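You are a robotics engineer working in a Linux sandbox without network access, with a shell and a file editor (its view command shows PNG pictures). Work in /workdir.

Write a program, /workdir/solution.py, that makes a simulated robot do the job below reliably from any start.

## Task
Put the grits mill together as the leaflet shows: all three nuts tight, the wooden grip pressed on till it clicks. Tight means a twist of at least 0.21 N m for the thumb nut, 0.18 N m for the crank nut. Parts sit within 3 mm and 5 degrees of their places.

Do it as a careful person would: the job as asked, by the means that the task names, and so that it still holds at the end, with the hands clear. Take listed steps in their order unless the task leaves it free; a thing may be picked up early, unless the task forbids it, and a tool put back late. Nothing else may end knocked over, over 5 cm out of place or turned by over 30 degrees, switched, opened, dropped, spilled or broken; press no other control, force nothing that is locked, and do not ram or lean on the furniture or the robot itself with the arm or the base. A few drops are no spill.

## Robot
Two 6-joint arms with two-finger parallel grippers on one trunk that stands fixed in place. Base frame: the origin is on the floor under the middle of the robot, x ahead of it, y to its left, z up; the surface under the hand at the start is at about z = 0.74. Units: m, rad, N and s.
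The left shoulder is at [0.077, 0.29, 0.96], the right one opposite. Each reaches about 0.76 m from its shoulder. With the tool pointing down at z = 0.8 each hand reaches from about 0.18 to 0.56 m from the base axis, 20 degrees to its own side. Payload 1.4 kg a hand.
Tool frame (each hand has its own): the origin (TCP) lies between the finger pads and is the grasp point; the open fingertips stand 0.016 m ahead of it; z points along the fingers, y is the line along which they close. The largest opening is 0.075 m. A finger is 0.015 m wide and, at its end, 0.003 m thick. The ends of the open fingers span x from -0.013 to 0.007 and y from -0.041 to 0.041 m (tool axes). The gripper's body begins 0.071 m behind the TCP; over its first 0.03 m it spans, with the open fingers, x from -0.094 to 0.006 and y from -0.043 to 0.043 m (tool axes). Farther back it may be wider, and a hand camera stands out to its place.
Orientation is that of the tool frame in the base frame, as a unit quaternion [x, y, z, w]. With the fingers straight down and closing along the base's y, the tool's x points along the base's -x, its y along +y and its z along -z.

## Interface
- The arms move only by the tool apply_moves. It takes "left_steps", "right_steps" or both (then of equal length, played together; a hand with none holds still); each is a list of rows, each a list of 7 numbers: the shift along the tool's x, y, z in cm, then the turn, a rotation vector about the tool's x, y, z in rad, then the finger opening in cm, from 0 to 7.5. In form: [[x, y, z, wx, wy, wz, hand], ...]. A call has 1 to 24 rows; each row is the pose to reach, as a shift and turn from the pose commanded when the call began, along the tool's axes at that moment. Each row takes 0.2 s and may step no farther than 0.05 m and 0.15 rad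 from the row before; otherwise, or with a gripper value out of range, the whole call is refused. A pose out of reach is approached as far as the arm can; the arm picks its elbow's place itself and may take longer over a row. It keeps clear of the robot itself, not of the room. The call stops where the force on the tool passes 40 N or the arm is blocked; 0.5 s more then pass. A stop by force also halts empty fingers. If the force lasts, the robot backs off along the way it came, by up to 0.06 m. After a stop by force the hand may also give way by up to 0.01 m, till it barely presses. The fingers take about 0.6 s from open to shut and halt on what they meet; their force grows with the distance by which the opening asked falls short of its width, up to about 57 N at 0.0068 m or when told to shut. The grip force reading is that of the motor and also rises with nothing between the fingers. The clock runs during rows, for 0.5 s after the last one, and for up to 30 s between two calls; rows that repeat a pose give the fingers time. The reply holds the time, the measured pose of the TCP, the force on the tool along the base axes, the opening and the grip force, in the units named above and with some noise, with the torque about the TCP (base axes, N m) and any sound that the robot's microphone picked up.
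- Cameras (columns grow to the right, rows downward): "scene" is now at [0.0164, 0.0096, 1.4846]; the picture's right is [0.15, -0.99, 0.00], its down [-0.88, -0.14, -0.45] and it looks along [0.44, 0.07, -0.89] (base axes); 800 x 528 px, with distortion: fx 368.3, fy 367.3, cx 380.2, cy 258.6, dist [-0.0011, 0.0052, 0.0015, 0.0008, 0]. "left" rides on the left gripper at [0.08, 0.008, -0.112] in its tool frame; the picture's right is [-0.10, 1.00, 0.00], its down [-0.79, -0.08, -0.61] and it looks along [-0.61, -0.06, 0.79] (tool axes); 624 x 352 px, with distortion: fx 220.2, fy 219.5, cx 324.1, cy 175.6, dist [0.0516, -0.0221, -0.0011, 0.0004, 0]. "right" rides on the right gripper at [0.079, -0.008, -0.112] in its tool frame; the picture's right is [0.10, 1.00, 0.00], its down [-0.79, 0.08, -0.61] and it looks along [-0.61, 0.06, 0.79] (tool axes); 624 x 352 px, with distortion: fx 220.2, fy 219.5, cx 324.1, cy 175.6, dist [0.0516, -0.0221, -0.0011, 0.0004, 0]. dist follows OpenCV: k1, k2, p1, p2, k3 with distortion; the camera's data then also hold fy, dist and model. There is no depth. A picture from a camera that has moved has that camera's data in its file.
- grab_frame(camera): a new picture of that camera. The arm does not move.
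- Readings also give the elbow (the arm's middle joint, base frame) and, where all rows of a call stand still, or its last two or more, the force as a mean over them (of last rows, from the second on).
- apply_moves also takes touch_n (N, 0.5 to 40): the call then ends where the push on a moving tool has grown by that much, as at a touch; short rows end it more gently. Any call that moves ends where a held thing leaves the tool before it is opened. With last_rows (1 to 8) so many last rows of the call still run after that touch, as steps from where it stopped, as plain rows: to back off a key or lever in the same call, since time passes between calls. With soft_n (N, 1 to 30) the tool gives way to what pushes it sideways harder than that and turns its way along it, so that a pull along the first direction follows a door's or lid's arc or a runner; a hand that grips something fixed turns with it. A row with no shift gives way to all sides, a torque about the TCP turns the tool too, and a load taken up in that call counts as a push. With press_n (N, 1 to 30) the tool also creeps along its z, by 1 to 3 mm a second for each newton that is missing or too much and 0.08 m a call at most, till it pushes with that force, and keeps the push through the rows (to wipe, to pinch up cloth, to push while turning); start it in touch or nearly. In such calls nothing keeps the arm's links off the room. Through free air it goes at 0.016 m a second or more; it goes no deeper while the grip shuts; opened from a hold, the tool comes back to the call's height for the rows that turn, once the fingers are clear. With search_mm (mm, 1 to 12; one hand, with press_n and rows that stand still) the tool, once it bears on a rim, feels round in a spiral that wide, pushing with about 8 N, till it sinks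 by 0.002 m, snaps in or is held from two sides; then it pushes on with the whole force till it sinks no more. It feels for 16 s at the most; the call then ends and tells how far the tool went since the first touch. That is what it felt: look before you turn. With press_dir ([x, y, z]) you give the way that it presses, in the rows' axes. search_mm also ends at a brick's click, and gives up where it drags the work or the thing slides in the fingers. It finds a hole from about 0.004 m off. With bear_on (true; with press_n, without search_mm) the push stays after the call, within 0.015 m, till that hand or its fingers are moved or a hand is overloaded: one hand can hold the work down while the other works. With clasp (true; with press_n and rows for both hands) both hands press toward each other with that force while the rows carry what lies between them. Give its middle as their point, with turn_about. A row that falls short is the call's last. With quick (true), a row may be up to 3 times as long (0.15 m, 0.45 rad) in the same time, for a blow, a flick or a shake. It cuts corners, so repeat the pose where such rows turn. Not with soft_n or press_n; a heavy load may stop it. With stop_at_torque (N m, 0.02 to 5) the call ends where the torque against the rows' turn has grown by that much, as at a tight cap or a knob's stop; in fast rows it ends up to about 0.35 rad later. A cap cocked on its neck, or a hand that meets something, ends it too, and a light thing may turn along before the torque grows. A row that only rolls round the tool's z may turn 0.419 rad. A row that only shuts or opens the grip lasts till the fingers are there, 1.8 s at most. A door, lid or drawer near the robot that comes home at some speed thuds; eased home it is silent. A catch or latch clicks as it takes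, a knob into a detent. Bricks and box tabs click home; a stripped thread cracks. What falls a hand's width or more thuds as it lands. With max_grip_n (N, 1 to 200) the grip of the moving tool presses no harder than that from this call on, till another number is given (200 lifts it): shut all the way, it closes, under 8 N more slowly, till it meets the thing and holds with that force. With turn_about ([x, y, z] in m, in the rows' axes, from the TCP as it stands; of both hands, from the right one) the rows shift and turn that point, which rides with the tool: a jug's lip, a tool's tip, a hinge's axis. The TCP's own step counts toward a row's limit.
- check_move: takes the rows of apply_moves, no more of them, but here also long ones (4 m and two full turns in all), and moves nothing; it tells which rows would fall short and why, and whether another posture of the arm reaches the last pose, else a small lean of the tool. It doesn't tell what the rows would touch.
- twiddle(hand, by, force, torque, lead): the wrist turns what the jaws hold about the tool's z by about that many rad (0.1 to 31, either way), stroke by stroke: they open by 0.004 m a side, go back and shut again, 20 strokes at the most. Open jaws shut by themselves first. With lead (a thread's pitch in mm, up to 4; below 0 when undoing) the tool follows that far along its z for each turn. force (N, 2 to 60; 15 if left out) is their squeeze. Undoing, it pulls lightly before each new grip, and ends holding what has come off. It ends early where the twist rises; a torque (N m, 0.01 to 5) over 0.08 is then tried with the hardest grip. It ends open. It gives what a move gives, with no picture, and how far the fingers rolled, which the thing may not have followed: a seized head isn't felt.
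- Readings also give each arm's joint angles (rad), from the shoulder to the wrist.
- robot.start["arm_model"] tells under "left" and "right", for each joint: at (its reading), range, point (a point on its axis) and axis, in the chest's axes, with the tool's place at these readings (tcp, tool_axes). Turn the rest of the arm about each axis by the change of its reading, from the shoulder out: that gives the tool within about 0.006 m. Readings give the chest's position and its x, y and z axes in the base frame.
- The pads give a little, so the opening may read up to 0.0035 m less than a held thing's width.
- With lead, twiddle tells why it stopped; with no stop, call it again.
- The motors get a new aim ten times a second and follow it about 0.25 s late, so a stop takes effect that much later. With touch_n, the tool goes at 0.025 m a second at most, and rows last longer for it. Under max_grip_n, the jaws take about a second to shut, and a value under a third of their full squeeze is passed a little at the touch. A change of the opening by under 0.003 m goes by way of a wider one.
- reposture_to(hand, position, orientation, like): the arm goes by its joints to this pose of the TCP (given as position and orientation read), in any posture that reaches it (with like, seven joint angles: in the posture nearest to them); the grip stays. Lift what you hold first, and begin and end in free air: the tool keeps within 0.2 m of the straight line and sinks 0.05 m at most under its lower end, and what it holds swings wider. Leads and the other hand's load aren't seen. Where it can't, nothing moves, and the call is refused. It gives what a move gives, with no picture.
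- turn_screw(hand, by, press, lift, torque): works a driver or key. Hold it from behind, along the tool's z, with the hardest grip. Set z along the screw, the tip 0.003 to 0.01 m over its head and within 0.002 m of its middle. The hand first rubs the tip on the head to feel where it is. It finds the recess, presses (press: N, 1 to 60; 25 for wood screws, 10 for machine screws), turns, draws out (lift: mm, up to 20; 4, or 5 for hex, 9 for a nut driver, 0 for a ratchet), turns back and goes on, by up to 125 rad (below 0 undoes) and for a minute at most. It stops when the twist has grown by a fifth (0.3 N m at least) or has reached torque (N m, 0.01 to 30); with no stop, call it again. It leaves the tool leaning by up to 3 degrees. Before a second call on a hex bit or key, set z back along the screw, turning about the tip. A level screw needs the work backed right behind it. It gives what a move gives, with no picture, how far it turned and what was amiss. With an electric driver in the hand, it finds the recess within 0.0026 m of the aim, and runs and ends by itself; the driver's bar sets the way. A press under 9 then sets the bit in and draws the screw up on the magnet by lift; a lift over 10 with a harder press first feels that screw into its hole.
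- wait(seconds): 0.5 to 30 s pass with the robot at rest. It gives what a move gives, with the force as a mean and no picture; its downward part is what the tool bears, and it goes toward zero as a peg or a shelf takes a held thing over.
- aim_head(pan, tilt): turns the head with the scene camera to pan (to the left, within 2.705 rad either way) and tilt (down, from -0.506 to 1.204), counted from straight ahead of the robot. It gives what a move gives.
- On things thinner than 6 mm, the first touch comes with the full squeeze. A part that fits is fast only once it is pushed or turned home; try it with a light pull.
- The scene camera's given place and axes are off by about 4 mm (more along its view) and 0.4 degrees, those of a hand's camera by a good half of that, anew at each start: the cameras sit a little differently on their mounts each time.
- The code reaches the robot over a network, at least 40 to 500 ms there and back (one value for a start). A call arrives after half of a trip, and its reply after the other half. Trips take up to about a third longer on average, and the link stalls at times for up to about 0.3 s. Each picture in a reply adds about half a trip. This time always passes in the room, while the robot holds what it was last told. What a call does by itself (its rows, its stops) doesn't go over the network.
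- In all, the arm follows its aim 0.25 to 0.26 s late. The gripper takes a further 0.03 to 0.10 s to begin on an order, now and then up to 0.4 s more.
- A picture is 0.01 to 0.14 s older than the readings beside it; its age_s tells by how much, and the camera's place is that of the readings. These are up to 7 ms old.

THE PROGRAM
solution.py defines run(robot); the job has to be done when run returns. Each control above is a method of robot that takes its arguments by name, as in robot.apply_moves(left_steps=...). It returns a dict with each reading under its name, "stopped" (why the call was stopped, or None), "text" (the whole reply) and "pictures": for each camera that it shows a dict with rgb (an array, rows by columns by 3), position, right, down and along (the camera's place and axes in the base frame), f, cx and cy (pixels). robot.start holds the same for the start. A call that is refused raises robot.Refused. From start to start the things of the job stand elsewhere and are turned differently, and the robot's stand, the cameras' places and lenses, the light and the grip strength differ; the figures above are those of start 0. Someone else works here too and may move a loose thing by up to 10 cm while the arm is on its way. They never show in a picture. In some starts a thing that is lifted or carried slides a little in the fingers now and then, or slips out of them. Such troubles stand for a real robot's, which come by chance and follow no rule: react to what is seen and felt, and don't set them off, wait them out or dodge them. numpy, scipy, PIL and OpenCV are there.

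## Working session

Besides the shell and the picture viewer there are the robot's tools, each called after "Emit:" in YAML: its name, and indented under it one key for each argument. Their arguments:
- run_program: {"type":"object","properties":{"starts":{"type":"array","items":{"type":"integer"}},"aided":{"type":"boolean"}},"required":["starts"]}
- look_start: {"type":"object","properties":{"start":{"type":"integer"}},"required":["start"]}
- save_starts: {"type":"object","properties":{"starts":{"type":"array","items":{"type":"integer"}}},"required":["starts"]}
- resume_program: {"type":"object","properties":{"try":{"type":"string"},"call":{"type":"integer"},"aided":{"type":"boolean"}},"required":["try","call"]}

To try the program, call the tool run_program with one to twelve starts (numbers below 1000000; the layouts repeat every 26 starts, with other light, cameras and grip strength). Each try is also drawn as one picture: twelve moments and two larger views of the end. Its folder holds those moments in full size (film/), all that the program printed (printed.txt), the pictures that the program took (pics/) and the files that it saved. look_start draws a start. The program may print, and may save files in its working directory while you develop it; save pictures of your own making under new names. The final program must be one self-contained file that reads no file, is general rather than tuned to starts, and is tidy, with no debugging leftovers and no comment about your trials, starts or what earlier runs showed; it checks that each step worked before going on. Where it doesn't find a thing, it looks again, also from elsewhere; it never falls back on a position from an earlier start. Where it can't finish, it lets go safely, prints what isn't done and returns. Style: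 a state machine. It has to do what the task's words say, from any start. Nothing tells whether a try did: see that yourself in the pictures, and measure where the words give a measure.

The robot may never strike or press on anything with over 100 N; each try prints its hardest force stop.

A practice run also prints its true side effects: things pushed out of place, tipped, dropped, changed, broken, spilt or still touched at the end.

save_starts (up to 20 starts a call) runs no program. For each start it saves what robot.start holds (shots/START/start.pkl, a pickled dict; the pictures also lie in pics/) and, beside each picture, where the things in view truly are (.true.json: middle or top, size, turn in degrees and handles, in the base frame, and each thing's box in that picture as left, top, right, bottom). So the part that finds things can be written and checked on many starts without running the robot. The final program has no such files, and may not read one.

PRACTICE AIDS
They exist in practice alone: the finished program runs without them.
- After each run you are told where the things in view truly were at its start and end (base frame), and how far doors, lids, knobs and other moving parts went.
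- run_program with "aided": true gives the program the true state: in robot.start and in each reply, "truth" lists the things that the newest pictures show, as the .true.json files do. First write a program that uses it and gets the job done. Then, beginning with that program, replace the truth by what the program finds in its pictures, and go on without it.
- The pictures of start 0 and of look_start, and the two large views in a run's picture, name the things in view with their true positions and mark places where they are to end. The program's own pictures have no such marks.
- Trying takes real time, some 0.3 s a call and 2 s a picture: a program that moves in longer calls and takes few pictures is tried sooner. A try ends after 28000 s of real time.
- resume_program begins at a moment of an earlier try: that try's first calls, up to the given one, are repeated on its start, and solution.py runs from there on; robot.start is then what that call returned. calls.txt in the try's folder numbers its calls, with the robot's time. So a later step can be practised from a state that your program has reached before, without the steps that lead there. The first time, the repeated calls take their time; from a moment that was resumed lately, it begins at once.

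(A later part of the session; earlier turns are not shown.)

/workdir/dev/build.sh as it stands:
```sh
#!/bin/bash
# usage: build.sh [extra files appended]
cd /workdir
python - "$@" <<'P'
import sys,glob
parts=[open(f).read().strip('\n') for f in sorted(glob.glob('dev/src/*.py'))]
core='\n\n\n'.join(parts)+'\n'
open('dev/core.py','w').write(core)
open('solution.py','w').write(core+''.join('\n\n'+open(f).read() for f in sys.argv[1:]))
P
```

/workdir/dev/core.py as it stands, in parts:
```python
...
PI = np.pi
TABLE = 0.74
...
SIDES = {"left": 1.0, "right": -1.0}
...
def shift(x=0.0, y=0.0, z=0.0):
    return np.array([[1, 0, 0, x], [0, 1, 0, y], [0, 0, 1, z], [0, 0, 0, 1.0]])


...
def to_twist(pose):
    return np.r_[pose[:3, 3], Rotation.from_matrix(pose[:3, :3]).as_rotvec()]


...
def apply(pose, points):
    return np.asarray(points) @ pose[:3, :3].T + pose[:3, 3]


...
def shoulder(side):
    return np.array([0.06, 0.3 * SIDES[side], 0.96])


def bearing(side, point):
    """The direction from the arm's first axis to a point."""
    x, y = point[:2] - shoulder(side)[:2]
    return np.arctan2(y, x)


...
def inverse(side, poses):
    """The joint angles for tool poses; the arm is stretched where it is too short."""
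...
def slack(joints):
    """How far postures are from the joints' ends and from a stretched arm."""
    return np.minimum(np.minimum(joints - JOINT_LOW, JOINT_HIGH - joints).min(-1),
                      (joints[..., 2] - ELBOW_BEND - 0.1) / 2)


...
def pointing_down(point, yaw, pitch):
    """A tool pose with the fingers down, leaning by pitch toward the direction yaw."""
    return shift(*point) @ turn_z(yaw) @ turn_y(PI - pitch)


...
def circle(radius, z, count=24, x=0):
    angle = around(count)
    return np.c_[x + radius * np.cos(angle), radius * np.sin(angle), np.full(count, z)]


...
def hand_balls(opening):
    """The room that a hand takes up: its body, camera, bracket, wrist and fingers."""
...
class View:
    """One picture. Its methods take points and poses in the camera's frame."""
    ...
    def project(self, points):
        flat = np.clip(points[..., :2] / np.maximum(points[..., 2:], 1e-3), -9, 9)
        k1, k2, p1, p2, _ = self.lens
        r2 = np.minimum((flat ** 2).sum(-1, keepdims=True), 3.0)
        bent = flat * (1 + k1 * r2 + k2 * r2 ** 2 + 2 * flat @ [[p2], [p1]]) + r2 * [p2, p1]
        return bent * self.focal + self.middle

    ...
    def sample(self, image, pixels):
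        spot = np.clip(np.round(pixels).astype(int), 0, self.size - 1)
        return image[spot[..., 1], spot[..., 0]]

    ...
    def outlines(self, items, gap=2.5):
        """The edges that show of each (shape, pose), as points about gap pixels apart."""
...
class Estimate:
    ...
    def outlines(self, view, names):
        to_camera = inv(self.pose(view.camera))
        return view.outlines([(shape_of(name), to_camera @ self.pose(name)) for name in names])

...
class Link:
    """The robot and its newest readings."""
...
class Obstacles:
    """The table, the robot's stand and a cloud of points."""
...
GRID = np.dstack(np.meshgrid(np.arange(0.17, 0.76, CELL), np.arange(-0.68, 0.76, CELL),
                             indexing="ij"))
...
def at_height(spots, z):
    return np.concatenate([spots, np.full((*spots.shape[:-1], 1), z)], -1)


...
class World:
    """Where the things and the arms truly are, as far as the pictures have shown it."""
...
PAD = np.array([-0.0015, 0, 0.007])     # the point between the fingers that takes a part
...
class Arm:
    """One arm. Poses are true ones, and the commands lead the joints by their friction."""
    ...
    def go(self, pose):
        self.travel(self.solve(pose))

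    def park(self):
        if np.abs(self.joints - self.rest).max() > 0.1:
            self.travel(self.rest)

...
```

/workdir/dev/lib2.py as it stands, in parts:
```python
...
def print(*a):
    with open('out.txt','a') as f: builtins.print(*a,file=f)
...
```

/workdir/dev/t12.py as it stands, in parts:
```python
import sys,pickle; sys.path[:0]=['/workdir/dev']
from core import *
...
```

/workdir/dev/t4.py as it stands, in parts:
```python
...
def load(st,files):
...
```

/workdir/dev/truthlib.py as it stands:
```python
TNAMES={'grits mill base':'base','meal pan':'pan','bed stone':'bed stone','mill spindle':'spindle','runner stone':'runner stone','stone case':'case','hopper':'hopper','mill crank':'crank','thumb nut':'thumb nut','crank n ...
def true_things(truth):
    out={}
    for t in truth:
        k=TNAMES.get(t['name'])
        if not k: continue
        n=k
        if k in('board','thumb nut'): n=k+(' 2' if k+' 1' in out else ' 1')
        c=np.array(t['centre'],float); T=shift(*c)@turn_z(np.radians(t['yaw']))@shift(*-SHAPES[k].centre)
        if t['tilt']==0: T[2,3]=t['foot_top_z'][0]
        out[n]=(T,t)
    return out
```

Emit:
run_program:
  starts: [116,120,125,109,110,114,119,122,115,106]
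  aided: true

```text
start 116: the program ran to its end; ended at 86 s after 41 calls; force stops 0; side effects: none; picture: runs/015_start116/film.png
truly, at the start (base frame, m): grits mill base middle [0.408, -0.045, 0.789], turned 178.0 degrees; meal pan middle [0.652, 0.285, 0.758], turned 96.0 degrees; bed stone middle [0.37, 0.429, 0.764], turned 169.0 degrees; mill spindle middle [0.54, 0.189, 0.821], turned -95.0 degrees; runner stone middle [0.339, 0.211, 0.769], turned -98.0 degrees; stone case middle [0.614, -0.395, 0.779], turned 82.0 degrees; hopper middle [0.588, -0.034, 0.767], turned -28.0 degrees; mill crank middle [0.421, -0.182, 0.754], turned -174.0 degrees; thumb nut middle [0.329, -0.236, 0.754], turned 86.0 degrees; thumb nut middle [0.393, -0.531, 0.747], turned 153.0 degrees; crank nut middle [0.338, -0.494, 0.748], turned 138.0 degrees; crank grip middle [0.457, -0.364, 0.77], turned 102.0 degrees; white board middle [0.477, 0.275, 0.76], turned -95.0 degrees; white board middle [0.498, -0.364, 0.745], turned -94.0 degrees
truly, at the end (base frame, m): grits mill base middle [0.408, -0.045, 0.789], turned 178.0 degrees; meal pan middle [0.652, 0.285, 0.758], turned 96.0 degrees; bed stone middle [0.37, 0.429, 0.764], turned 169.0 degrees; mill spindle middle [0.54, 0.189, 0.821], turned -95.0 degrees; runner stone middle [0.339, 0.211, 0.769], turned -98.0 degrees; stone case middle [0.614, -0.395, 0.779], turned 82.0 degrees; hopper middle [0.588, -0.034, 0.767], turned -28.0 degrees; mill crank middle [0.421, -0.182, 0.754], turned -174.0 degrees; thumb nut middle [0.329, -0.236, 0.754], turned 86.0 degrees; thumb nut middle [0.393, -0.531, 0.747], turned 153.0 degrees; crank nut middle [0.338, -0.494, 0.748], turned 138.0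 degrees; crank grip middle [0.457, -0.364, 0.77], turned 102.0 degrees; white board middle [0.498, -0.364, 0.745], turned -94.0 degrees; white board middle [0.477, 0.275, 0.76], turned -95.0 degrees

start 120: the program ran to its end; ended at 88 s after 43 calls; force stops 0; side effects: none; picture: runs/015_start120/film.png
truly, at the start (base frame, m): grits mill base middle [0.494, -0.062, 0.789], turned 57.0 degrees; meal pan middle [0.488, 0.349, 0.761], turned 21.0 degrees; bed stone middle [0.313, 0.383, 0.767], turned 74.0 degrees; mill spindle middle [0.45, 0.173, 0.821], turned -97.0 degrees; runner stone middle [0.232, 0.043, 0.759], turned 57.0 degrees; stone case middle [0.507, -0.448, 0.779], turned 57.0 degrees; hopper middle [0.29, -0.154, 0.767], turned 45.0 degrees; mill crank middle [0.251, -0.364, 0.764], turned 129.0 degrees; thumb nut middle [0.372, -0.495, 0.747], turned 42.0 degrees; thumb nut middle [0.293, -0.502, 0.747], turned -157.0 degrees; crank nut middle [0.199, -0.466, 0.748], turned 7.0 degrees; crank grip middle [0.368, -0.349, 0.77], turned -47.0 degrees; white board middle [0.395, -0.355, 0.745], turned -90.0 degrees; white board middle [0.39, 0.261, 0.76], turned -97.0 degrees
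truly, at the end (base frame, m): grits mill base middle [0.494, -0.062, 0.789], turned 57.0 degrees; meal pan middle [0.488, 0.349, 0.761], turned 21.0 degrees; bed stone middle [0.313, 0.383, 0.767], turned 74.0 degrees; mill spindle middle [0.45, 0.173, 0.821], turned -97.0 degrees; stone case middle [0.507, -0.448, 0.779], turned 57.0 degrees; hopper middle [0.29, -0.154, 0.767], turned 45.0 degrees; mill crank middle [0.251, -0.364, 0.764], turned 129.0 degrees; thumb nut middle [0.372, -0.495, 0.747], turned 42.0 degrees; thumb nut middle [0.293, -0.502, 0.747], turned -157.0 degrees; crank nut middle [0.199, -0.466, 0.748], turned 7.0 degrees; crank grip middle [0.368, -0.349, 0.77], turned -47.0 degrees; white board middle [0.395, -0.355, 0.745], turned -90.0 degrees; white board middle [0.39, 0.261, 0.76], turned -97.0 degrees

start 125: the program ran to its end; ended at 40 s after 16 calls; force stops 0; side effects: none; picture: runs/015_start125/film.png
truly, at the start (base frame, m): grits mill base middle [0.385, 0.001, 0.789], turned -180.0 degrees; meal pan middle [0.513, 0.375, 0.761], turned -27.0 degrees; bed stone middle [0.233, 0.377, 0.767], turned -43.0 degrees; mill spindle middle [0.459, 0.22, 0.821], turned -86.0 degrees; runner stone middle [0.229, 0.232, 0.768], turned -59.0 degrees; stone case middle [0.376, -0.232, 0.779], turned -8.0 degrees; hopper middle [0.552, -0.025, 0.767], turned -170.0 degrees; mill crank middle [0.388, -0.454, 0.757], turned -7.0 degrees; thumb nut middle [0.223, -0.319, 0.747], turned -4.0 degrees; thumb nut middle [0.573, -0.116, 0.747], turned 130.0 degrees; crank nut middle [0.229, -0.117, 0.748], turned 82.0 degrees; crank grip middle [0.554, -0.174, 0.76], turned 149.0 degrees; white board middle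 [0.411, -0.309, 0.745], turned -92.0 degrees; white board middle [0.383, 0.295, 0.76], turned -86.0 degrees
truly, at the end (base frame, m): grits mill base middle [0.385, 0.001, 0.789], turned -180.0 degrees; stone case middle [0.376, -0.232, 0.779], turned -8.0 degrees; hopper middle [0.552, -0.025, 0.767], turned -170.0 degrees; mill crank middle [0.388, -0.454, 0.757], turned -7.0 degrees; thumb nut middle [0.223, -0.319, 0.747], turned -4.0 degrees; thumb nut middle [0.573, -0.116, 0.747], turned 130.0 degrees; crank nut middle [0.229, -0.117, 0.748], turned 82.0 degrees; crank grip middle [0.554, -0.174, 0.76], turned 149.0 degrees; white board middle [0.411, -0.309, 0.745], turned -92.0 degrees
tion.py", line 963, in play
    return self.send(commands + commands[-1:], **options)
           ~~~~~~~~~^^^^^^^^^^^^^^^^^^^^^^^^^^^^^^^^^^^^^
  File "solution.py", line 951, in send
    raise Setback(f"the {self.side} arm stopped: {trouble}")
<run_path>.Setback: the left arm stopped: out of reach

start 109: the program ran to its end; ended at 88 s after 43 calls; force stops 0; side effects: none; picture: runs/015_start109/film.png
truly, at the start (base frame, m): grits mill base middle [0.492, -0.002, 0.789], turned 180.0 degrees; meal pan middle [0.547, 0.444, 0.761], turned 161.0 degrees; bed stone middle [0.295, 0.37, 0.767], turned -125.0 degrees; mill spindle middle [0.539, 0.282, 0.821], turned -71.0 degrees; runner stone middle [0.41, 0.23, 0.769], turned 162.0 degrees; stone case middle [0.568, -0.297, 0.779], turned 96.0 degrees; hopper middle [0.315, -0.076, 0.767], turned 137.0 degrees; mill crank middle [0.494, -0.121, 0.762], turned 16.0 degrees; thumb nut middle [0.258, -0.248, 0.747], turned 4.0 degrees; thumb nut middle [0.319, -0.19, 0.757], turned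 14.0 degrees; crank nut middle [0.321, -0.434, 0.748], turned 114.0 degrees; crank grip middle [0.303, -0.28, 0.77], turned 159.0 degrees; white board middle [0.445, -0.255, 0.745], turned -90.0 degrees; white board middle [0.447, 0.335, 0.76], turned -71.0 degrees
truly, at the end (base frame, m): grits mill base middle [0.492, -0.002, 0.789], turned 180.0 degrees; meal pan middle [0.547, 0.444, 0.761], turned 161.0 degrees; bed stone middle [0.295, 0.37, 0.767], turned -125.0 degrees; mill spindle middle [0.539, 0.282, 0.821], turned -71.0 degrees; runner stone middle [0.41, 0.23, 0.769], turned 162.0 degrees; stone case middle [0.568, -0.297, 0.779], turned 96.0 degrees; hopper middle [0.315, -0.076, 0.767], turned 137.0 degrees; mill crank middle [0.494, -0.121, 0.762], turned 16.0 degrees; thumb nut middle [0.258, -0.248, 0.747], turned 4.0 degrees; thumb nut middle [0.319, -0.19, 0.757], turned 14.0 degrees; crank nut middle [0.321, -0.434, 0.748], turned 114.0 degrees; crank grip middle [0.303, -0.28, 0.77], turned 159.0 degrees; white board middle [0.447, 0.335, 0.76], turned -71.0 degrees; white board middle [0.445, -0.255, 0.745], turned -90.0 degrees

start 110: the program ran to its end; ended at 84 s after 43 calls; force stops 0; side effects: none; picture: runs/015_start110/film.png
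truly, at the start (base frame, m): grits mill base middle [0.398, 0.07, 0.789], turned -130.0 degrees; meal pan middle [0.532, 0.441, 0.76], turned -60.0 degrees; bed stone middle [0.292, 0.496, 0.767], turned -173.0 degrees; mill spindle middle [0.444, 0.298, 0.821], turned -90.0 degrees; runner stone middle [0.292, 0.317, 0.769], turned -90.0 degrees; stone case middle [0.447, -0.201, 0.779], turned 85.0 degrees; hopper middle [0.21, -0.098, 0.767], turned -103.0 degrees; mill crank middle [0.275, -0.44, 0.754], turned 122.0 degrees; thumb nut middle [0.342, -0.089, 0.747], turned 11.0 degrees; thumb nut middle [0.297, -0.261, 0.757], turned 177.0 degrees; crank nut middle [0.273, -0.361, 0.758], turned 163.0 degrees; crank grip middle [0.406, -0.402, 0.752], turned 176.0 degrees; white board middle [0.345, -0.255, 0.745], turned -90.0 degrees; white board middle [0.375, 0.378, 0.76], turned -90.0 degrees; leaflet middle [0.718, 0.071, 0.873], turned -79.0 degrees
truly, at the end (base frame, m): meal pan middle [0.532, 0.441, 0.76], turned -60.0 degrees; bed stone middle [0.292, 0.496, 0.767], turned -173.0 degrees; mill spindle middle [0.444, 0.298, 0.821], turned -90.0 degrees; runner stone middle [0.292, 0.317, 0.769], turned -90.0 degrees; stone case middle [0.447, -0.201, 0.779], turned 85.0 degrees; mill crank middle [0.275, -0.44, 0.754], turned 122.0 degrees; thumb nut middle [0.297, -0.261, 0.757], turned 177.0 degrees; crank nut middle [0.273, -0.361, 0.758], turned 163.0 degrees; crank grip middle [0.406, -0.402, 0.752], turned 176.0 degrees; white board middle [0.375, 0.378, 0.76], turned -90.0 degrees; white board middle [0.345, -0.255, 0.745], turned -90.0 degrees

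start 114: the program ran to its end; ended at 92 s after 43 calls; force stops 0; side effects: none; picture: runs/015_start114/film.png
truly, at the start (base frame, m): grits mill base middle [0.38, 0.108, 0.789], turned 139.0 degrees; meal pan middle [0.597, 0.451, 0.76], turned -10.0 degrees; bed stone middle [0.378, 0.607, 0.762], turned -45.0 degrees; mill spindle middle [0.482, 0.336, 0.821], turned -102.0 degrees; runner stone middle [0.388, 0.468, 0.769], turned -104.0 degrees; stone case middle [0.496, -0.238, 0.779], turned -79.0 degrees; hopper middle [0.32, -0.389, 0.767], turned -14.0 degrees; mill crank middle [0.3, -0.175, 0.764], turned -93.0 degrees; thumb nut middle [0.334, -0.049, 0.747], turned -165.0 degrees; thumb nut middle [0.234, -0.163, 0.749], turned 36.0 degrees; crank nut middle [0.213, 0.031, 0.748], turned -23.0 degrees; crank grip middle [0.343, -0.202, 0.77], turned -167.0 degrees; white board middle [0.395, -0.205, 0.745], turned -90.0 degrees; white board middle [0.431, 0.429, 0.76], turned -102.0 degrees
truly, at the end (base frame, m): meal pan middle [0.597, 0.451, 0.76], turned -10.0 degrees; bed stone middle [0.378, 0.607, 0.762], turned -45.0 degrees; runner stone middle [0.388, 0.468, 0.769], turned -104.0 degrees; stone case middle [0.496, -0.238, 0.779], turned -79.0 degrees; hopper middle [0.32, -0.389, 0.767], turned -14.0 degrees; crank grip middle [0.343, -0.202, 0.77], turned -167.0 degrees; white board middle [0.431, 0.429, 0.76], turned -102.0 degrees; white board middle [0.395, -0.205, 0.745], turned -90.0 degrees

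start 119: the program ran to its end; ended at 87 s after 42 calls; force stops 0; side effects: none; picture: runs/015_start119/film.png
truly, at the start (base frame, m): grits mill base middle [0.399, 0.16, 0.789], turned 172.0 degrees; meal pan middle [0.588, 0.474, 0.761], turned -76.0 degrees; bed stone middle [0.386, 0.522, 0.767], turned -164.0 degrees; mill spindle middle [0.563, 0.372, 0.821], turned -79.0 degrees; runner stone middle [0.628, 0.297, 0.764], turned 63.0 degrees; stone case middle [0.586, -0.146, 0.779], turned 106.0 degrees; hopper middle [0.427, -0.316, 0.767], turned 4.0 degrees; mill crank middle [0.632, 0.124, 0.754], turned 33.0 degrees; thumb nut middle [0.434, -0.011, 0.749], turned -73.0 degrees; thumb nut middle [0.307, -0.18, 0.751], turned -124.0 degrees; crank nut middle [0.573, 0.051, 0.748], turned -156.0 degrees; crank grip middle [0.375, -0.138, 0.77], turned -175.0 degrees; white board middle [0.464, -0.145, 0.745], turned -85.0 degrees; white board middle [0.479, 0.437, 0.76], turned -79.0 degrees
truly, at the end (base frame, m): meal pan middle [0.588, 0.474, 0.761], turned -76.0 degrees; bed stone middle [0.386, 0.522, 0.767], turned -164.0 degrees; mill spindle middle [0.563, 0.372, 0.821], turned -79.0 degrees; runner stone middle [0.628, 0.297, 0.764], turned 63.0 degrees; stone case middle [0.586, -0.146, 0.779], turned 106.0 degrees; hopper middle [0.427, -0.316, 0.767], turned 4.0 degrees; crank grip middle [0.375, -0.138, 0.77], turned -175.0 degrees; white board middle [0.479, 0.437, 0.76], turned -79.0 degrees

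start 122: the program ran to its end; ended at 87 s after 42 calls; force stops 0; side effects: none; picture: runs/015_start122/film.png
truly, at the start (base frame, m): grits mill base middle [0.505, 0.046, 0.789], turned 155.0 degrees; meal pan middle [0.537, 0.447, 0.759], turned -39.0 degrees; bed stone middle [0.359, 0.425, 0.767], turned 161.0 degrees; mill spindle middle [0.521, 0.223, 0.821], turned -96.0 degrees; runner stone middle [0.325, 0.234, 0.769], turned -73.0 degrees; stone case middle [0.575, -0.309, 0.779], turned 90.0 degrees; hopper middle [0.3, 0.08, 0.767], turned 74.0 degrees; mill crank middle [0.408, -0.354, 0.764], turned 89.0 degrees; thumb nut middle [0.268, -0.284, 0.747], turned -38.0 degrees; thumb nut middle [0.426, -0.122, 0.752], turned -18.0 degrees; crank nut middle [0.507, -0.179, 0.758], turned 73.0 degrees; crank grip middle [0.356, -0.098, 0.76], turned 5.0 degrees; white board middle [0.459, 0.31, 0.76], turned -96.0 degrees; white board middle [0.445, -0.255, 0.745], turned -90.0 degrees
truly, at the end (base frame, m): grits mill base middle [0.505, 0.046, 0.789], turned 155.0 degrees; meal pan middle [0.537, 0.447, 0.759], turned -39.0 degrees; bed stone middle [0.359, 0.425, 0.767], turned 161.0 degrees; mill spindle middle [0.521, 0.223, 0.821], turned -96.0 degrees; runner stone middle [0.325, 0.234, 0.769], turned -73.0 degrees; stone case middle [0.575, -0.309, 0.779], turned 90.0 degrees; mill crank middle [0.408, -0.354, 0.764], turned 89.0 degrees; thumb nut middle [0.268, -0.284, 0.747], turned -38.0 degrees; thumb nut middle [0.426, -0.122, 0.752], turned -18.0 degrees; crank nut middle [0.507, -0.179, 0.758], turned 73.0 degrees; crank grip middle [0.356, -0.098, 0.76], turned 5.0 degrees; white board middle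 [0.445, -0.255, 0.745], turned -90.0 degrees; white board middle [0.459, 0.31, 0.76], turned -96.0 degrees

start 115: the program ran to its end; ended at 37 s after 16 calls; force stops 0; side effects: none; picture: runs/015_start115/film.png
truly, at the start (base frame, m): grits mill base middle [0.399, 0.052, 0.789], turned -85.0 degrees; meal pan middle [0.507, 0.36, 0.761], turned -68.0 degrees; bed stone middle [0.359, 0.47, 0.765], turned -9.0 degrees; mill spindle middle [0.449, 0.249, 0.821], turned -92.0 degrees; runner stone middle [0.224, 0.245, 0.769], turned -41.0 degrees; stone case middle [0.442, -0.305, 0.779], turned -85.0 degrees; hopper middle [0.23, -0.001, 0.767], turned 117.0 degrees; mill crank middle [0.374, -0.123, 0.763], turned -60.0 degrees; thumb nut middle [0.203, 0.131, 0.747], turned 108.0 degrees; thumb nut middle [0.521, -0.112, 0.747], turned 160.0 degrees; crank grip middle [0.228, -0.287, 0.77], turned -113.0 degrees; white board middle [0.345, -0.255, 0.745], turned -90.0 degrees; white board middle [0.381, 0.331, 0.76], turned -92.0 degrees; leaflet middle [0.684, 0.037, 0.873], turned -97.0 degrees
truly, at the end (base frame, m): grits mill base middle [0.399, 0.052, 0.789], turned -85.0 degrees; mill spindle middle [0.449, 0.249, 0.821], turned -92.0 degrees; runner stone middle [0.224, 0.245, 0.769], turned -41.0 degrees; stone case middle [0.442, -0.305, 0.779], turned -85.0 degrees; hopper middle [0.23, -0.001, 0.767], turned 117.0 degrees; mill crank middle [0.374, -0.123, 0.763], turned -60.0 degrees; thumb nut middle [0.203, 0.131, 0.747], turned 108.0 degrees; thumb nut middle [0.521, -0.112, 0.747], turned 160.0 degrees; crank grip middle [0.228, -0.287, 0.77], turned -113.0 degrees; white board middle [0.381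, 0.331, 0.76], turned -92.0 degrees; white board middle [0.345, -0.255, 0.745], turned -90.0 degrees
tion.py", line 963, in play
    return self.send(commands + commands[-1:], **options)
           ~~~~~~~~~^^^^^^^^^^^^^^^^^^^^^^^^^^^^^^^^^^^^^
  File "solution.py", line 951, in send
    raise Setback(f"the {self.side} arm stopped: {trouble}")
<run_path>.Setback: the left arm stopped: out of reach

start 106: the program ran to its end; ended at 107 s after 44 calls; force stops 0; side effects: none; picture: runs/015_start106/film.png
truly, at the start (base frame, m): grits mill base middle [0.486, -0.007, 0.789], turned 108.0 degrees; meal pan middle [0.462, 0.404, 0.761], turned 22.0 degrees; bed stone middle [0.24, 0.364, 0.765], turned -48.0 degrees; mill spindle middle [0.499, 0.245, 0.821], turned -79.0 degrees; runner stone middle [0.265, 0.218, 0.767], turned 69.0 degrees; stone case middle [0.558, -0.354, 0.778], turned -23.0 degrees; hopper middle [0.277, -0.048, 0.767], turned -104.0 degrees; mill crank middle [0.29, -0.163, 0.764], turned -31.0 degrees; thumb nut middle [0.202, -0.384, 0.747], turned 45.0 degrees; thumb nut middle [0.277, -0.356, 0.757], turned -29.0 degrees; crank nut middle [0.368, -0.376, 0.758], turned 127.0 degrees; crank grip middle [0.494, -0.224, 0.77], turned 157.0 degrees; white board middle [0.405, -0.287, 0.745], turned -94.0 degrees; white board middle [0.416, 0.311, 0.76], turned -79.0 degrees; leaflet middle [0.724, -0.041, 0.873], turned -87.0 degrees
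truly, at the end (base frame, m): grits mill base middle [0.486, -0.007, 0.789], turned 108.0 degrees; meal pan middle [0.462, 0.404, 0.761], turned 22.0 degrees; bed stone middle [0.24, 0.364, 0.765], turned -48.0 degrees; mill spindle middle [0.499, 0.245, 0.821], turned -79.0 degrees; runner stone middle [0.265, 0.218, 0.767], turned 69.0 degrees; stone case middle [0.558, -0.354, 0.778], turned -23.0 degrees; mill crank middle [0.29, -0.163, 0.764], turned -31.0 degrees; thumb nut middle [0.202, -0.384, 0.747], turned 45.0 degrees; thumb nut middle [0.277, -0.356, 0.757], turned -29.0 degrees; crank nut middle [0.368, -0.376, 0.758], turned 127.0 degrees; crank grip middle [0.494, -0.224, 0.77], turned 157.0 degrees; white board middle [0.405, -0.287, 0.745], turned -94.0 degrees; white board middle [0.416, 0.311, 0.76], turned -79.0 degrees
```

```bash
cd /workdir; cat > dev/pr6.py <<'E'
import pickle, traceback
def run(robot):
    LOG=[]; link=Link(robot); w=World(link); L,R=arms=[Arm(s,w) for s in SIDES]; rng=np.random.default_rng(0)
    def rows(a,Ps): return [np.r_[to_twist(inv(a.aim)@P)*[100,100,100,1,1,1],4.5].tolist() for P in Ps]
    try:
        for a in arms: a.park()
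        L.go(pointing_down((0.36,0.25,0.98),0,0.2))
        while len(LOG)<330:
            p=np.array([rng.uniform(.17,.3),rng.uniform(0.05,.5),rng.uniform(.755,.99)]); y=bearing('left',p)+rng.uniform(-1.8,1.8); t=rng.uniform(-.6,.8); P=pointing_down(p,y,t); U=shift(.12)@P
            if slack(inverse('left',np.array([P,U]))).min()<.1: continue
            LOG.append(('self',P,robot.check_move(left_steps=rows(L,[U,P]))['text']))
        c=np.array([.40,.08,.74+.166])
        while len(LOG)<480:
            d=rng.uniform(-2.2,-.6); pin=c+[.084*np.cos(d),.084*np.sin(d),0]; H=pointing_down(pin,d+PI+rng.uniform(-.5,.5),rng.uniform(.7,1.5))@shift(*-PAD)
            S=pointing_down(c,bearing('left',c)+rng.uniform(-1.4,1.4),.26)@shift(*-PAD)
            if slack(inverse('left',S))<.1 or slack(inverse('right',H))<.1: continue
            LOG.append(('pair',(S,H),robot.check_move(left_steps=rows(L,[S,S]),right_steps=rows(R,[H@shift(z=-.1),H]))['text']))
    except Exception: print(traceback.format_exc()[-300:])
    pickle.dump(LOG,open('log.pkl','wb'))
E
dev/build.sh dev/pr6.py
```

```text
(no output)
```

Emit:
run_program:
  starts: [0]
  aided: true

```text
start 0: the program ran to its end; ended at 46 s after 487 calls; force stops 0; side effects: none; picture: runs/016_start0/film.png
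truly, at the start (base frame, m): grits mill base middle [0.347, 0.074, 0.789], turned -34.0 degrees; meal pan middle [0.474, 0.516, 0.761], turned 105.0 degrees; bed stone middle [0.317, 0.49, 0.767], turned 29.0 degrees; mill spindle middle [0.474, 0.313, 0.821], turned -89.0 degrees; runner stone middle [0.277, 0.324, 0.769], turned -77.0 degrees; stone case middle [0.483, -0.205, 0.779], turned -90.0 degrees; hopper middle [0.361, -0.27, 0.777], turned 153.0 degrees; mill crank middle [0.246, -0.216, 0.764], turned -89.0 degrees; thumb nut middle [0.344, -0.382, 0.747], turned 30.0 degrees; thumb nut middle [0.57, -0.164, 0.747], turned -134.0 degrees; crank nut middle [0.212, -0.122, 0.748], turned 1.0 degrees; crank grip middle [0.271, -0.326, 0.77], turned 6.0 degrees; white board middle [0.395, -0.205, 0.745], turned -90.0 degrees; white board middle [0.402, 0.392, 0.76], turned -89.0 degrees; leaflet middle [0.734, 0.133, 0.873], turned -82.0 degrees
truly, at the end (base frame, m): grits mill base middle [0.347, 0.074, 0.789], turned -34.0 degrees; meal pan middle [0.474, 0.516, 0.761], turned 105.0 degrees; bed stone middle [0.317, 0.49, 0.767], turned 29.0 degrees; mill spindle middle [0.474, 0.313, 0.821], turned -89.0 degrees; runner stone middle [0.277, 0.324, 0.769], turned -77.0 degrees; stone case middle [0.483, -0.205, 0.779], turned -90.0 degrees; hopper middle [0.361, -0.27, 0.777], turned 153.0 degrees; mill crank middle [0.246, -0.216, 0.764], turned -89.0 degrees; thumb nut middle [0.344, -0.382, 0.747], turned 30.0 degrees; thumb nut middle [0.57, -0.164, 0.747], turned -134.0 degrees; crank nut middle [0.212, -0.122, 0.748], turned 1.0 degrees; crank grip middle [0.271, -0.326, 0.77], turned 6.0 degrees; white board middle [0.402, 0.392, 0.76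], turned -89.0 degrees; leaflet middle [0.734, 0.133, 0.873], turned -82.0 degrees; white board middle [0.395, -0.205, 0.745], turned -90.0 degrees
```

```bash
cd /workdir; cat > dev/t13.py <<'E'
import sys,pickle,re; sys.path[:0]=['/workdir/dev']
from core import *
np.set_printoptions(suppress=True,linewidth=200)
L=pickle.load(open('runs/016_start0/log.pkl','rb'))
print(Counter((k,re.sub(r'[-\d.]+','#',t)[:100]) for k,P,t in L).most_common(8))
B=hand_balls(0.045); O=Obstacles(np.zeros((1,3)))
S=[(P,'every row' in t,t) for k,P,t in L if k=='self' and 'row 1' not in t]
def gap(P,front,top):
    c=apply(P,B[:,:3]); dx,dz=c[:,0]-front,c[:,2]-top
    return (np.hypot(np.maximum(dx,0),np.maximum(dz,0))+np.minimum(np.maximum(dx,dz),0)-B[:,3]).min()
def sh(P):
    c=apply(P,B[:,:3]); q=inverse('left',P); az=-q[0]; s=shoulder('left'); u=np.array([np.cos(az),np.sin(az),0])
    pts=[s+[0,0,-.05],s]+[s+.02*u+k*(u*np.sin(q[1])+[0,0,np.cos(q[1])]) for k in np.arange(0,.27,.02)]
    return (norm(c[:,None]-pts,axis=2)-B[:,3:]).min()
for front,top in((.16,.9),(.16,.88),(.16,.86),(.15,.9),(.17,.9)):
    g=np.array([(gap(P,front,top),sh(P),ok) for P,ok,t in S]); print(front,top,'n',len(g),'bad',(g[:,2]==0).sum(),'ok but gap<0',((g[:,2]==1)&(g[:,0]<0)).sum(),'bad with gap>0',((g[:,2]==0)&(g[:,0]>0)).sum())
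g=np.array([(gap(P,.16,.9),sh(P),ok,*P[:3,3]) for P,ok,t in S]); print((g[(g[:,2]==0)&(g[:,0]>0)][:,[0,1,3,4,5]]*1000).round().astype(int).tolist()); print('ok shoulder gaps',np.sort(g[g[:,2]==1,1])[:12].round(3))
r=[]
for k,P,t in L:
    if k=='pair':
        a,b=apply(P[0],B[:,:3]),apply(P[1],B[:,:3]); r.append(((norm(a[:,None]-b,axis=2)-B[:,3:]-B[:,3]).min(),'every row' in t,'other arm' in t))
r=np.array(r); print('pair ok',np.sort(r[r[:,1]==1,0]*1000).round()[:20],'bad',np.sort(r[r[:,2]==1,0]*1000).round()[-20:],r[:,1].sum())
E
python dev/t13.py
```

```text
[(('self', 'every row is in reach'), 278), (('pair', 'every row is in reach'), 113), (('self', "left hand would fall short: row # (row #: the arm would meet the robot's body; short by # m and # ra"), 52), (('pair', "right hand would fall short: row #, # (row #: the arm would meet the robot's body; short by # m and "), 20), (('pair', 'right hand would fall short: row #, # (row #: joint # at its end (# is at the shoulder); short by # '), 7), (('pair', 'right hand would fall short: row # (row #: joint # at its end (# is at the shoulder); short by # m a'), 7), (('pair', 'right hand would fall short: row # (row #: joint #, # at its end (# is at the shoulder); short by # '), 2), (('pair', "right hand would fall short: row # (row #: the arm would meet the robot's body; short by # m and # r"), 1)]
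0.16 0.9 n 330 bad 52 ok but gap<0 59 bad with gap>0 10
0.16 0.88 n 330 bad 52 ok but gap<0 39 bad with gap>0 10
0.16 0.86 n 330 bad 52 ok but gap<0 22 bad with gap>0 11
0.15 0.9 n 330 bad 52 ok but gap<0 47 bad with gap>0 13
0.17 0.9 n 330 bad 52 ok but gap<0 69 bad with gap>0 9
[[49, 23, 224, 326, 918], [24, 10, 189, 176, 927], [30, 17, 185, 161, 944], [24, 27, 273, 259, 927], [61, 19, 213, 233, 959], [27, 6, 206, 368, 883], [52, 5, 214, 203, 949], [1, 83, 188, 414, 833], [37, 20, 199, 459, 939], [56, 24, 231, 306, 887]]
ok shoulder gaps [0.029 0.029 0.031 0.033 0.034 0.035 0.04  0.04  0.041 0.042 0.043 0.044]
pair ok [-37. -33. -28. -26. -25. -22. -21. -19. -18. -18. -15. -15. -13. -13. -11. -10.  -9.  -9.  -9.  -8.] bad [] 113.0
```

```bash
cd /workdir
cat > dev/data.py <<'E'
import sys,pickle,glob,time; sys.path[:0]=['/workdir/dev']
from core import *
import core, vis, lay
exec(open('/workdir/dev/truthlib.py').read())
np.set_printoptions(suppress=True,linewidth=200)
RUNS={int(f.split('start')[1].split('/')[0]):f for f in sorted(glob.glob('/workdir/runs/01[45]_*/log.pkl'))}
def load(n): return pickle.load(open(RUNS[n],'rb'))
class Replay:
    Refused=KeyError
    def __init__(s,log): s.start=log[0]['r']; s.log=log
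    def grab_frame(s,camera): return dict(pictures={camera:s.e['pic']})
def show(w,view,names,scale=1,crop=None,pad=14):
    im=cv2.resize(np.clip(view.image,0,255)[:,:,::-1],None,fx=scale,fy=scale,interpolation=cv2.INTER_CUBIC); im=(255*(np.clip(im,0,255)/255.)**0.75).astype(np.uint8)
    os_=w.estimate.outlines(view,names) if names else []
    for o in os_:
        for (u,v),c in zip((o.pixels+.5)*scale-.5,o.weights): cv2.circle(im,(int(u*4),int(v*4)),3,(0,255,0) if c==1 else (255,255,0),-1,cv2.LINE_AA,2)
    if crop in names and len(os_[names.index(crop)].pixels):
        uv=os_[names.index(crop)].pixels; lo=np.maximum((uv.min(0)-pad)*scale,0).astype(int); hi=((uv.max(0)+pad)*scale).astype(int); im=im[lo[1]:hi[1],lo[0]:hi[0]]
    return im
E
cat > dev/t14.py <<'E'
from data import *
for n in sorted(RUNS):
    L=load(n); e=L[1]; v=View('s',e['pic']); tt=true_things(e['truth']); C=inv(v.given)
    g=GRID[(GRID[...,0]>.3)&(GRID[...,0]<.58)&(np.abs(GRID[...,1]-.03)<.5)]
    t=v.sample(v.tones,v.project(apply(C,at_height(g,TABLE)))); o=t[np.argsort(t[:,2])]; wh=np.median(o[int(.7*len(o)):int(.92*len(o))],0)
    o=t[np.argsort(t[:,1])]; wood=np.median(o[int(.1*len(o)):int(.35*len(o))],0)
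    out=f'{n} W {wh.round(2)} wood {(wood-wh).round(2)}'
    for name,(r,z) in {'case':(40,45),'runner stone':(33,21),'bed stone':(33,20),'base':(58,13)}.items():
        out+=f' {name[:4]} {(np.median(v.sample(v.tones,v.project(apply(C@tt[name][0],circle(r,z)/1000))),0)-wh).round(2)}'
    print(out.replace('0.','.').replace('  ',' '))
E
cd dev; python t14.py
```

```text
106 W [-.04 -.03 5.46] wood [ .16 -.25 -.41] case [ .02 -.09 -.04] runn [ .09 -.12 -.26] bed [-.03 .02 -.52] base [ .7 -.04 -1.06]
108 W [-.01 -.06 5.28] wood [ .19 -.26 -.43] case [ .02 -.09 -.03] runn [ .14 -.15 -.46] bed [ .01 -.02 -.71] base [ .66 -.05 -1.17]
109 W [ .08 -.1  5.35] wood [ .2 -.27 -.52] case [ .02 -.09 . ] runn [ .15 -.17 -.4 ] bed [ .04 -.04 -.58] base [ .77 -.06 -1.16]
110 W [ .02 -.06 5.2 ] wood [ .18 -.25 -.29] case [ .02 -.07 .07] runn [ .13 -.14 -.23] bed [ .  -.  -.61] base [ .64 -.02 -.9 ]
112 W [ .01 -.06 5.35] wood [ .18 -.26 -.4 ] case [ .03 -.09 -.05] runn [ .13 -.15 -.3 ] bed [ .01 -.  -.5 ] base [ .68 -.06 -1.09]
114 W [ .02 -.03 5.3 ] wood [ .16 -.26 -.31] case [ .02 -.07 -. ] runn [ .13 -.14 -.43] bed [ .01 -.01 -.68] base [ .66 -.03 -.96]
115 W [ .03 -.07 5.31] wood [ .18 -.27 -.27] case [ .04 -.12 -.24] runn [ .12 -.14 -.22] bed [ .01 -.01 -.59] base [ .67 -.04 -.94]
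116 W [ .06 -.12 5.34] wood [ .2 -.28 -.53] case [ .03 -.13 -.29] runn [ .14 -.17 -.3 ] bed [ .03 -.03 -.63] base [ .71 -.03 -1.14]
119 W [-.02 -.01 5.4 ] wood [ .18 -.26 -.44] case [ .02 -.08 -.04] runn [ .13 -.15 -.31] bed [ .01 -.01 -.53] base [ .6 -.03 -.99]
120 W [-.01 -.01 5.41] wood [ .17 -.25 -.39] case [ .02 -.07 .02] runn [ .12 -.14 -.35] bed [-.  .01 -.47] base [ .67 -.04 -1.02]
122 W [ .02 -.05 5.32] wood [ .18 -.25 -.42] case [ .02 -.08 -.02] runn [ .12 -.15 -.27] bed [ .  -.  -.52] base [ .66 -.04 -1.04]
124 W [-.1  .03 5.27] wood [ .18 -.25 -.38] case [ .02 -.08 .02] runn [ .13 -.14 -.44] bed [ .  -.02 -.8 ] base [ .64 -.03 -1.06]
125 W [-.01 -.03 5.44] wood [ .19 -.28 -.52] case [ .03 -.09 -.17] runn [ .14 -.18 -.3 ] bed [ .05 -.05 -.63] base [ .7 -.04 -1.09]
```

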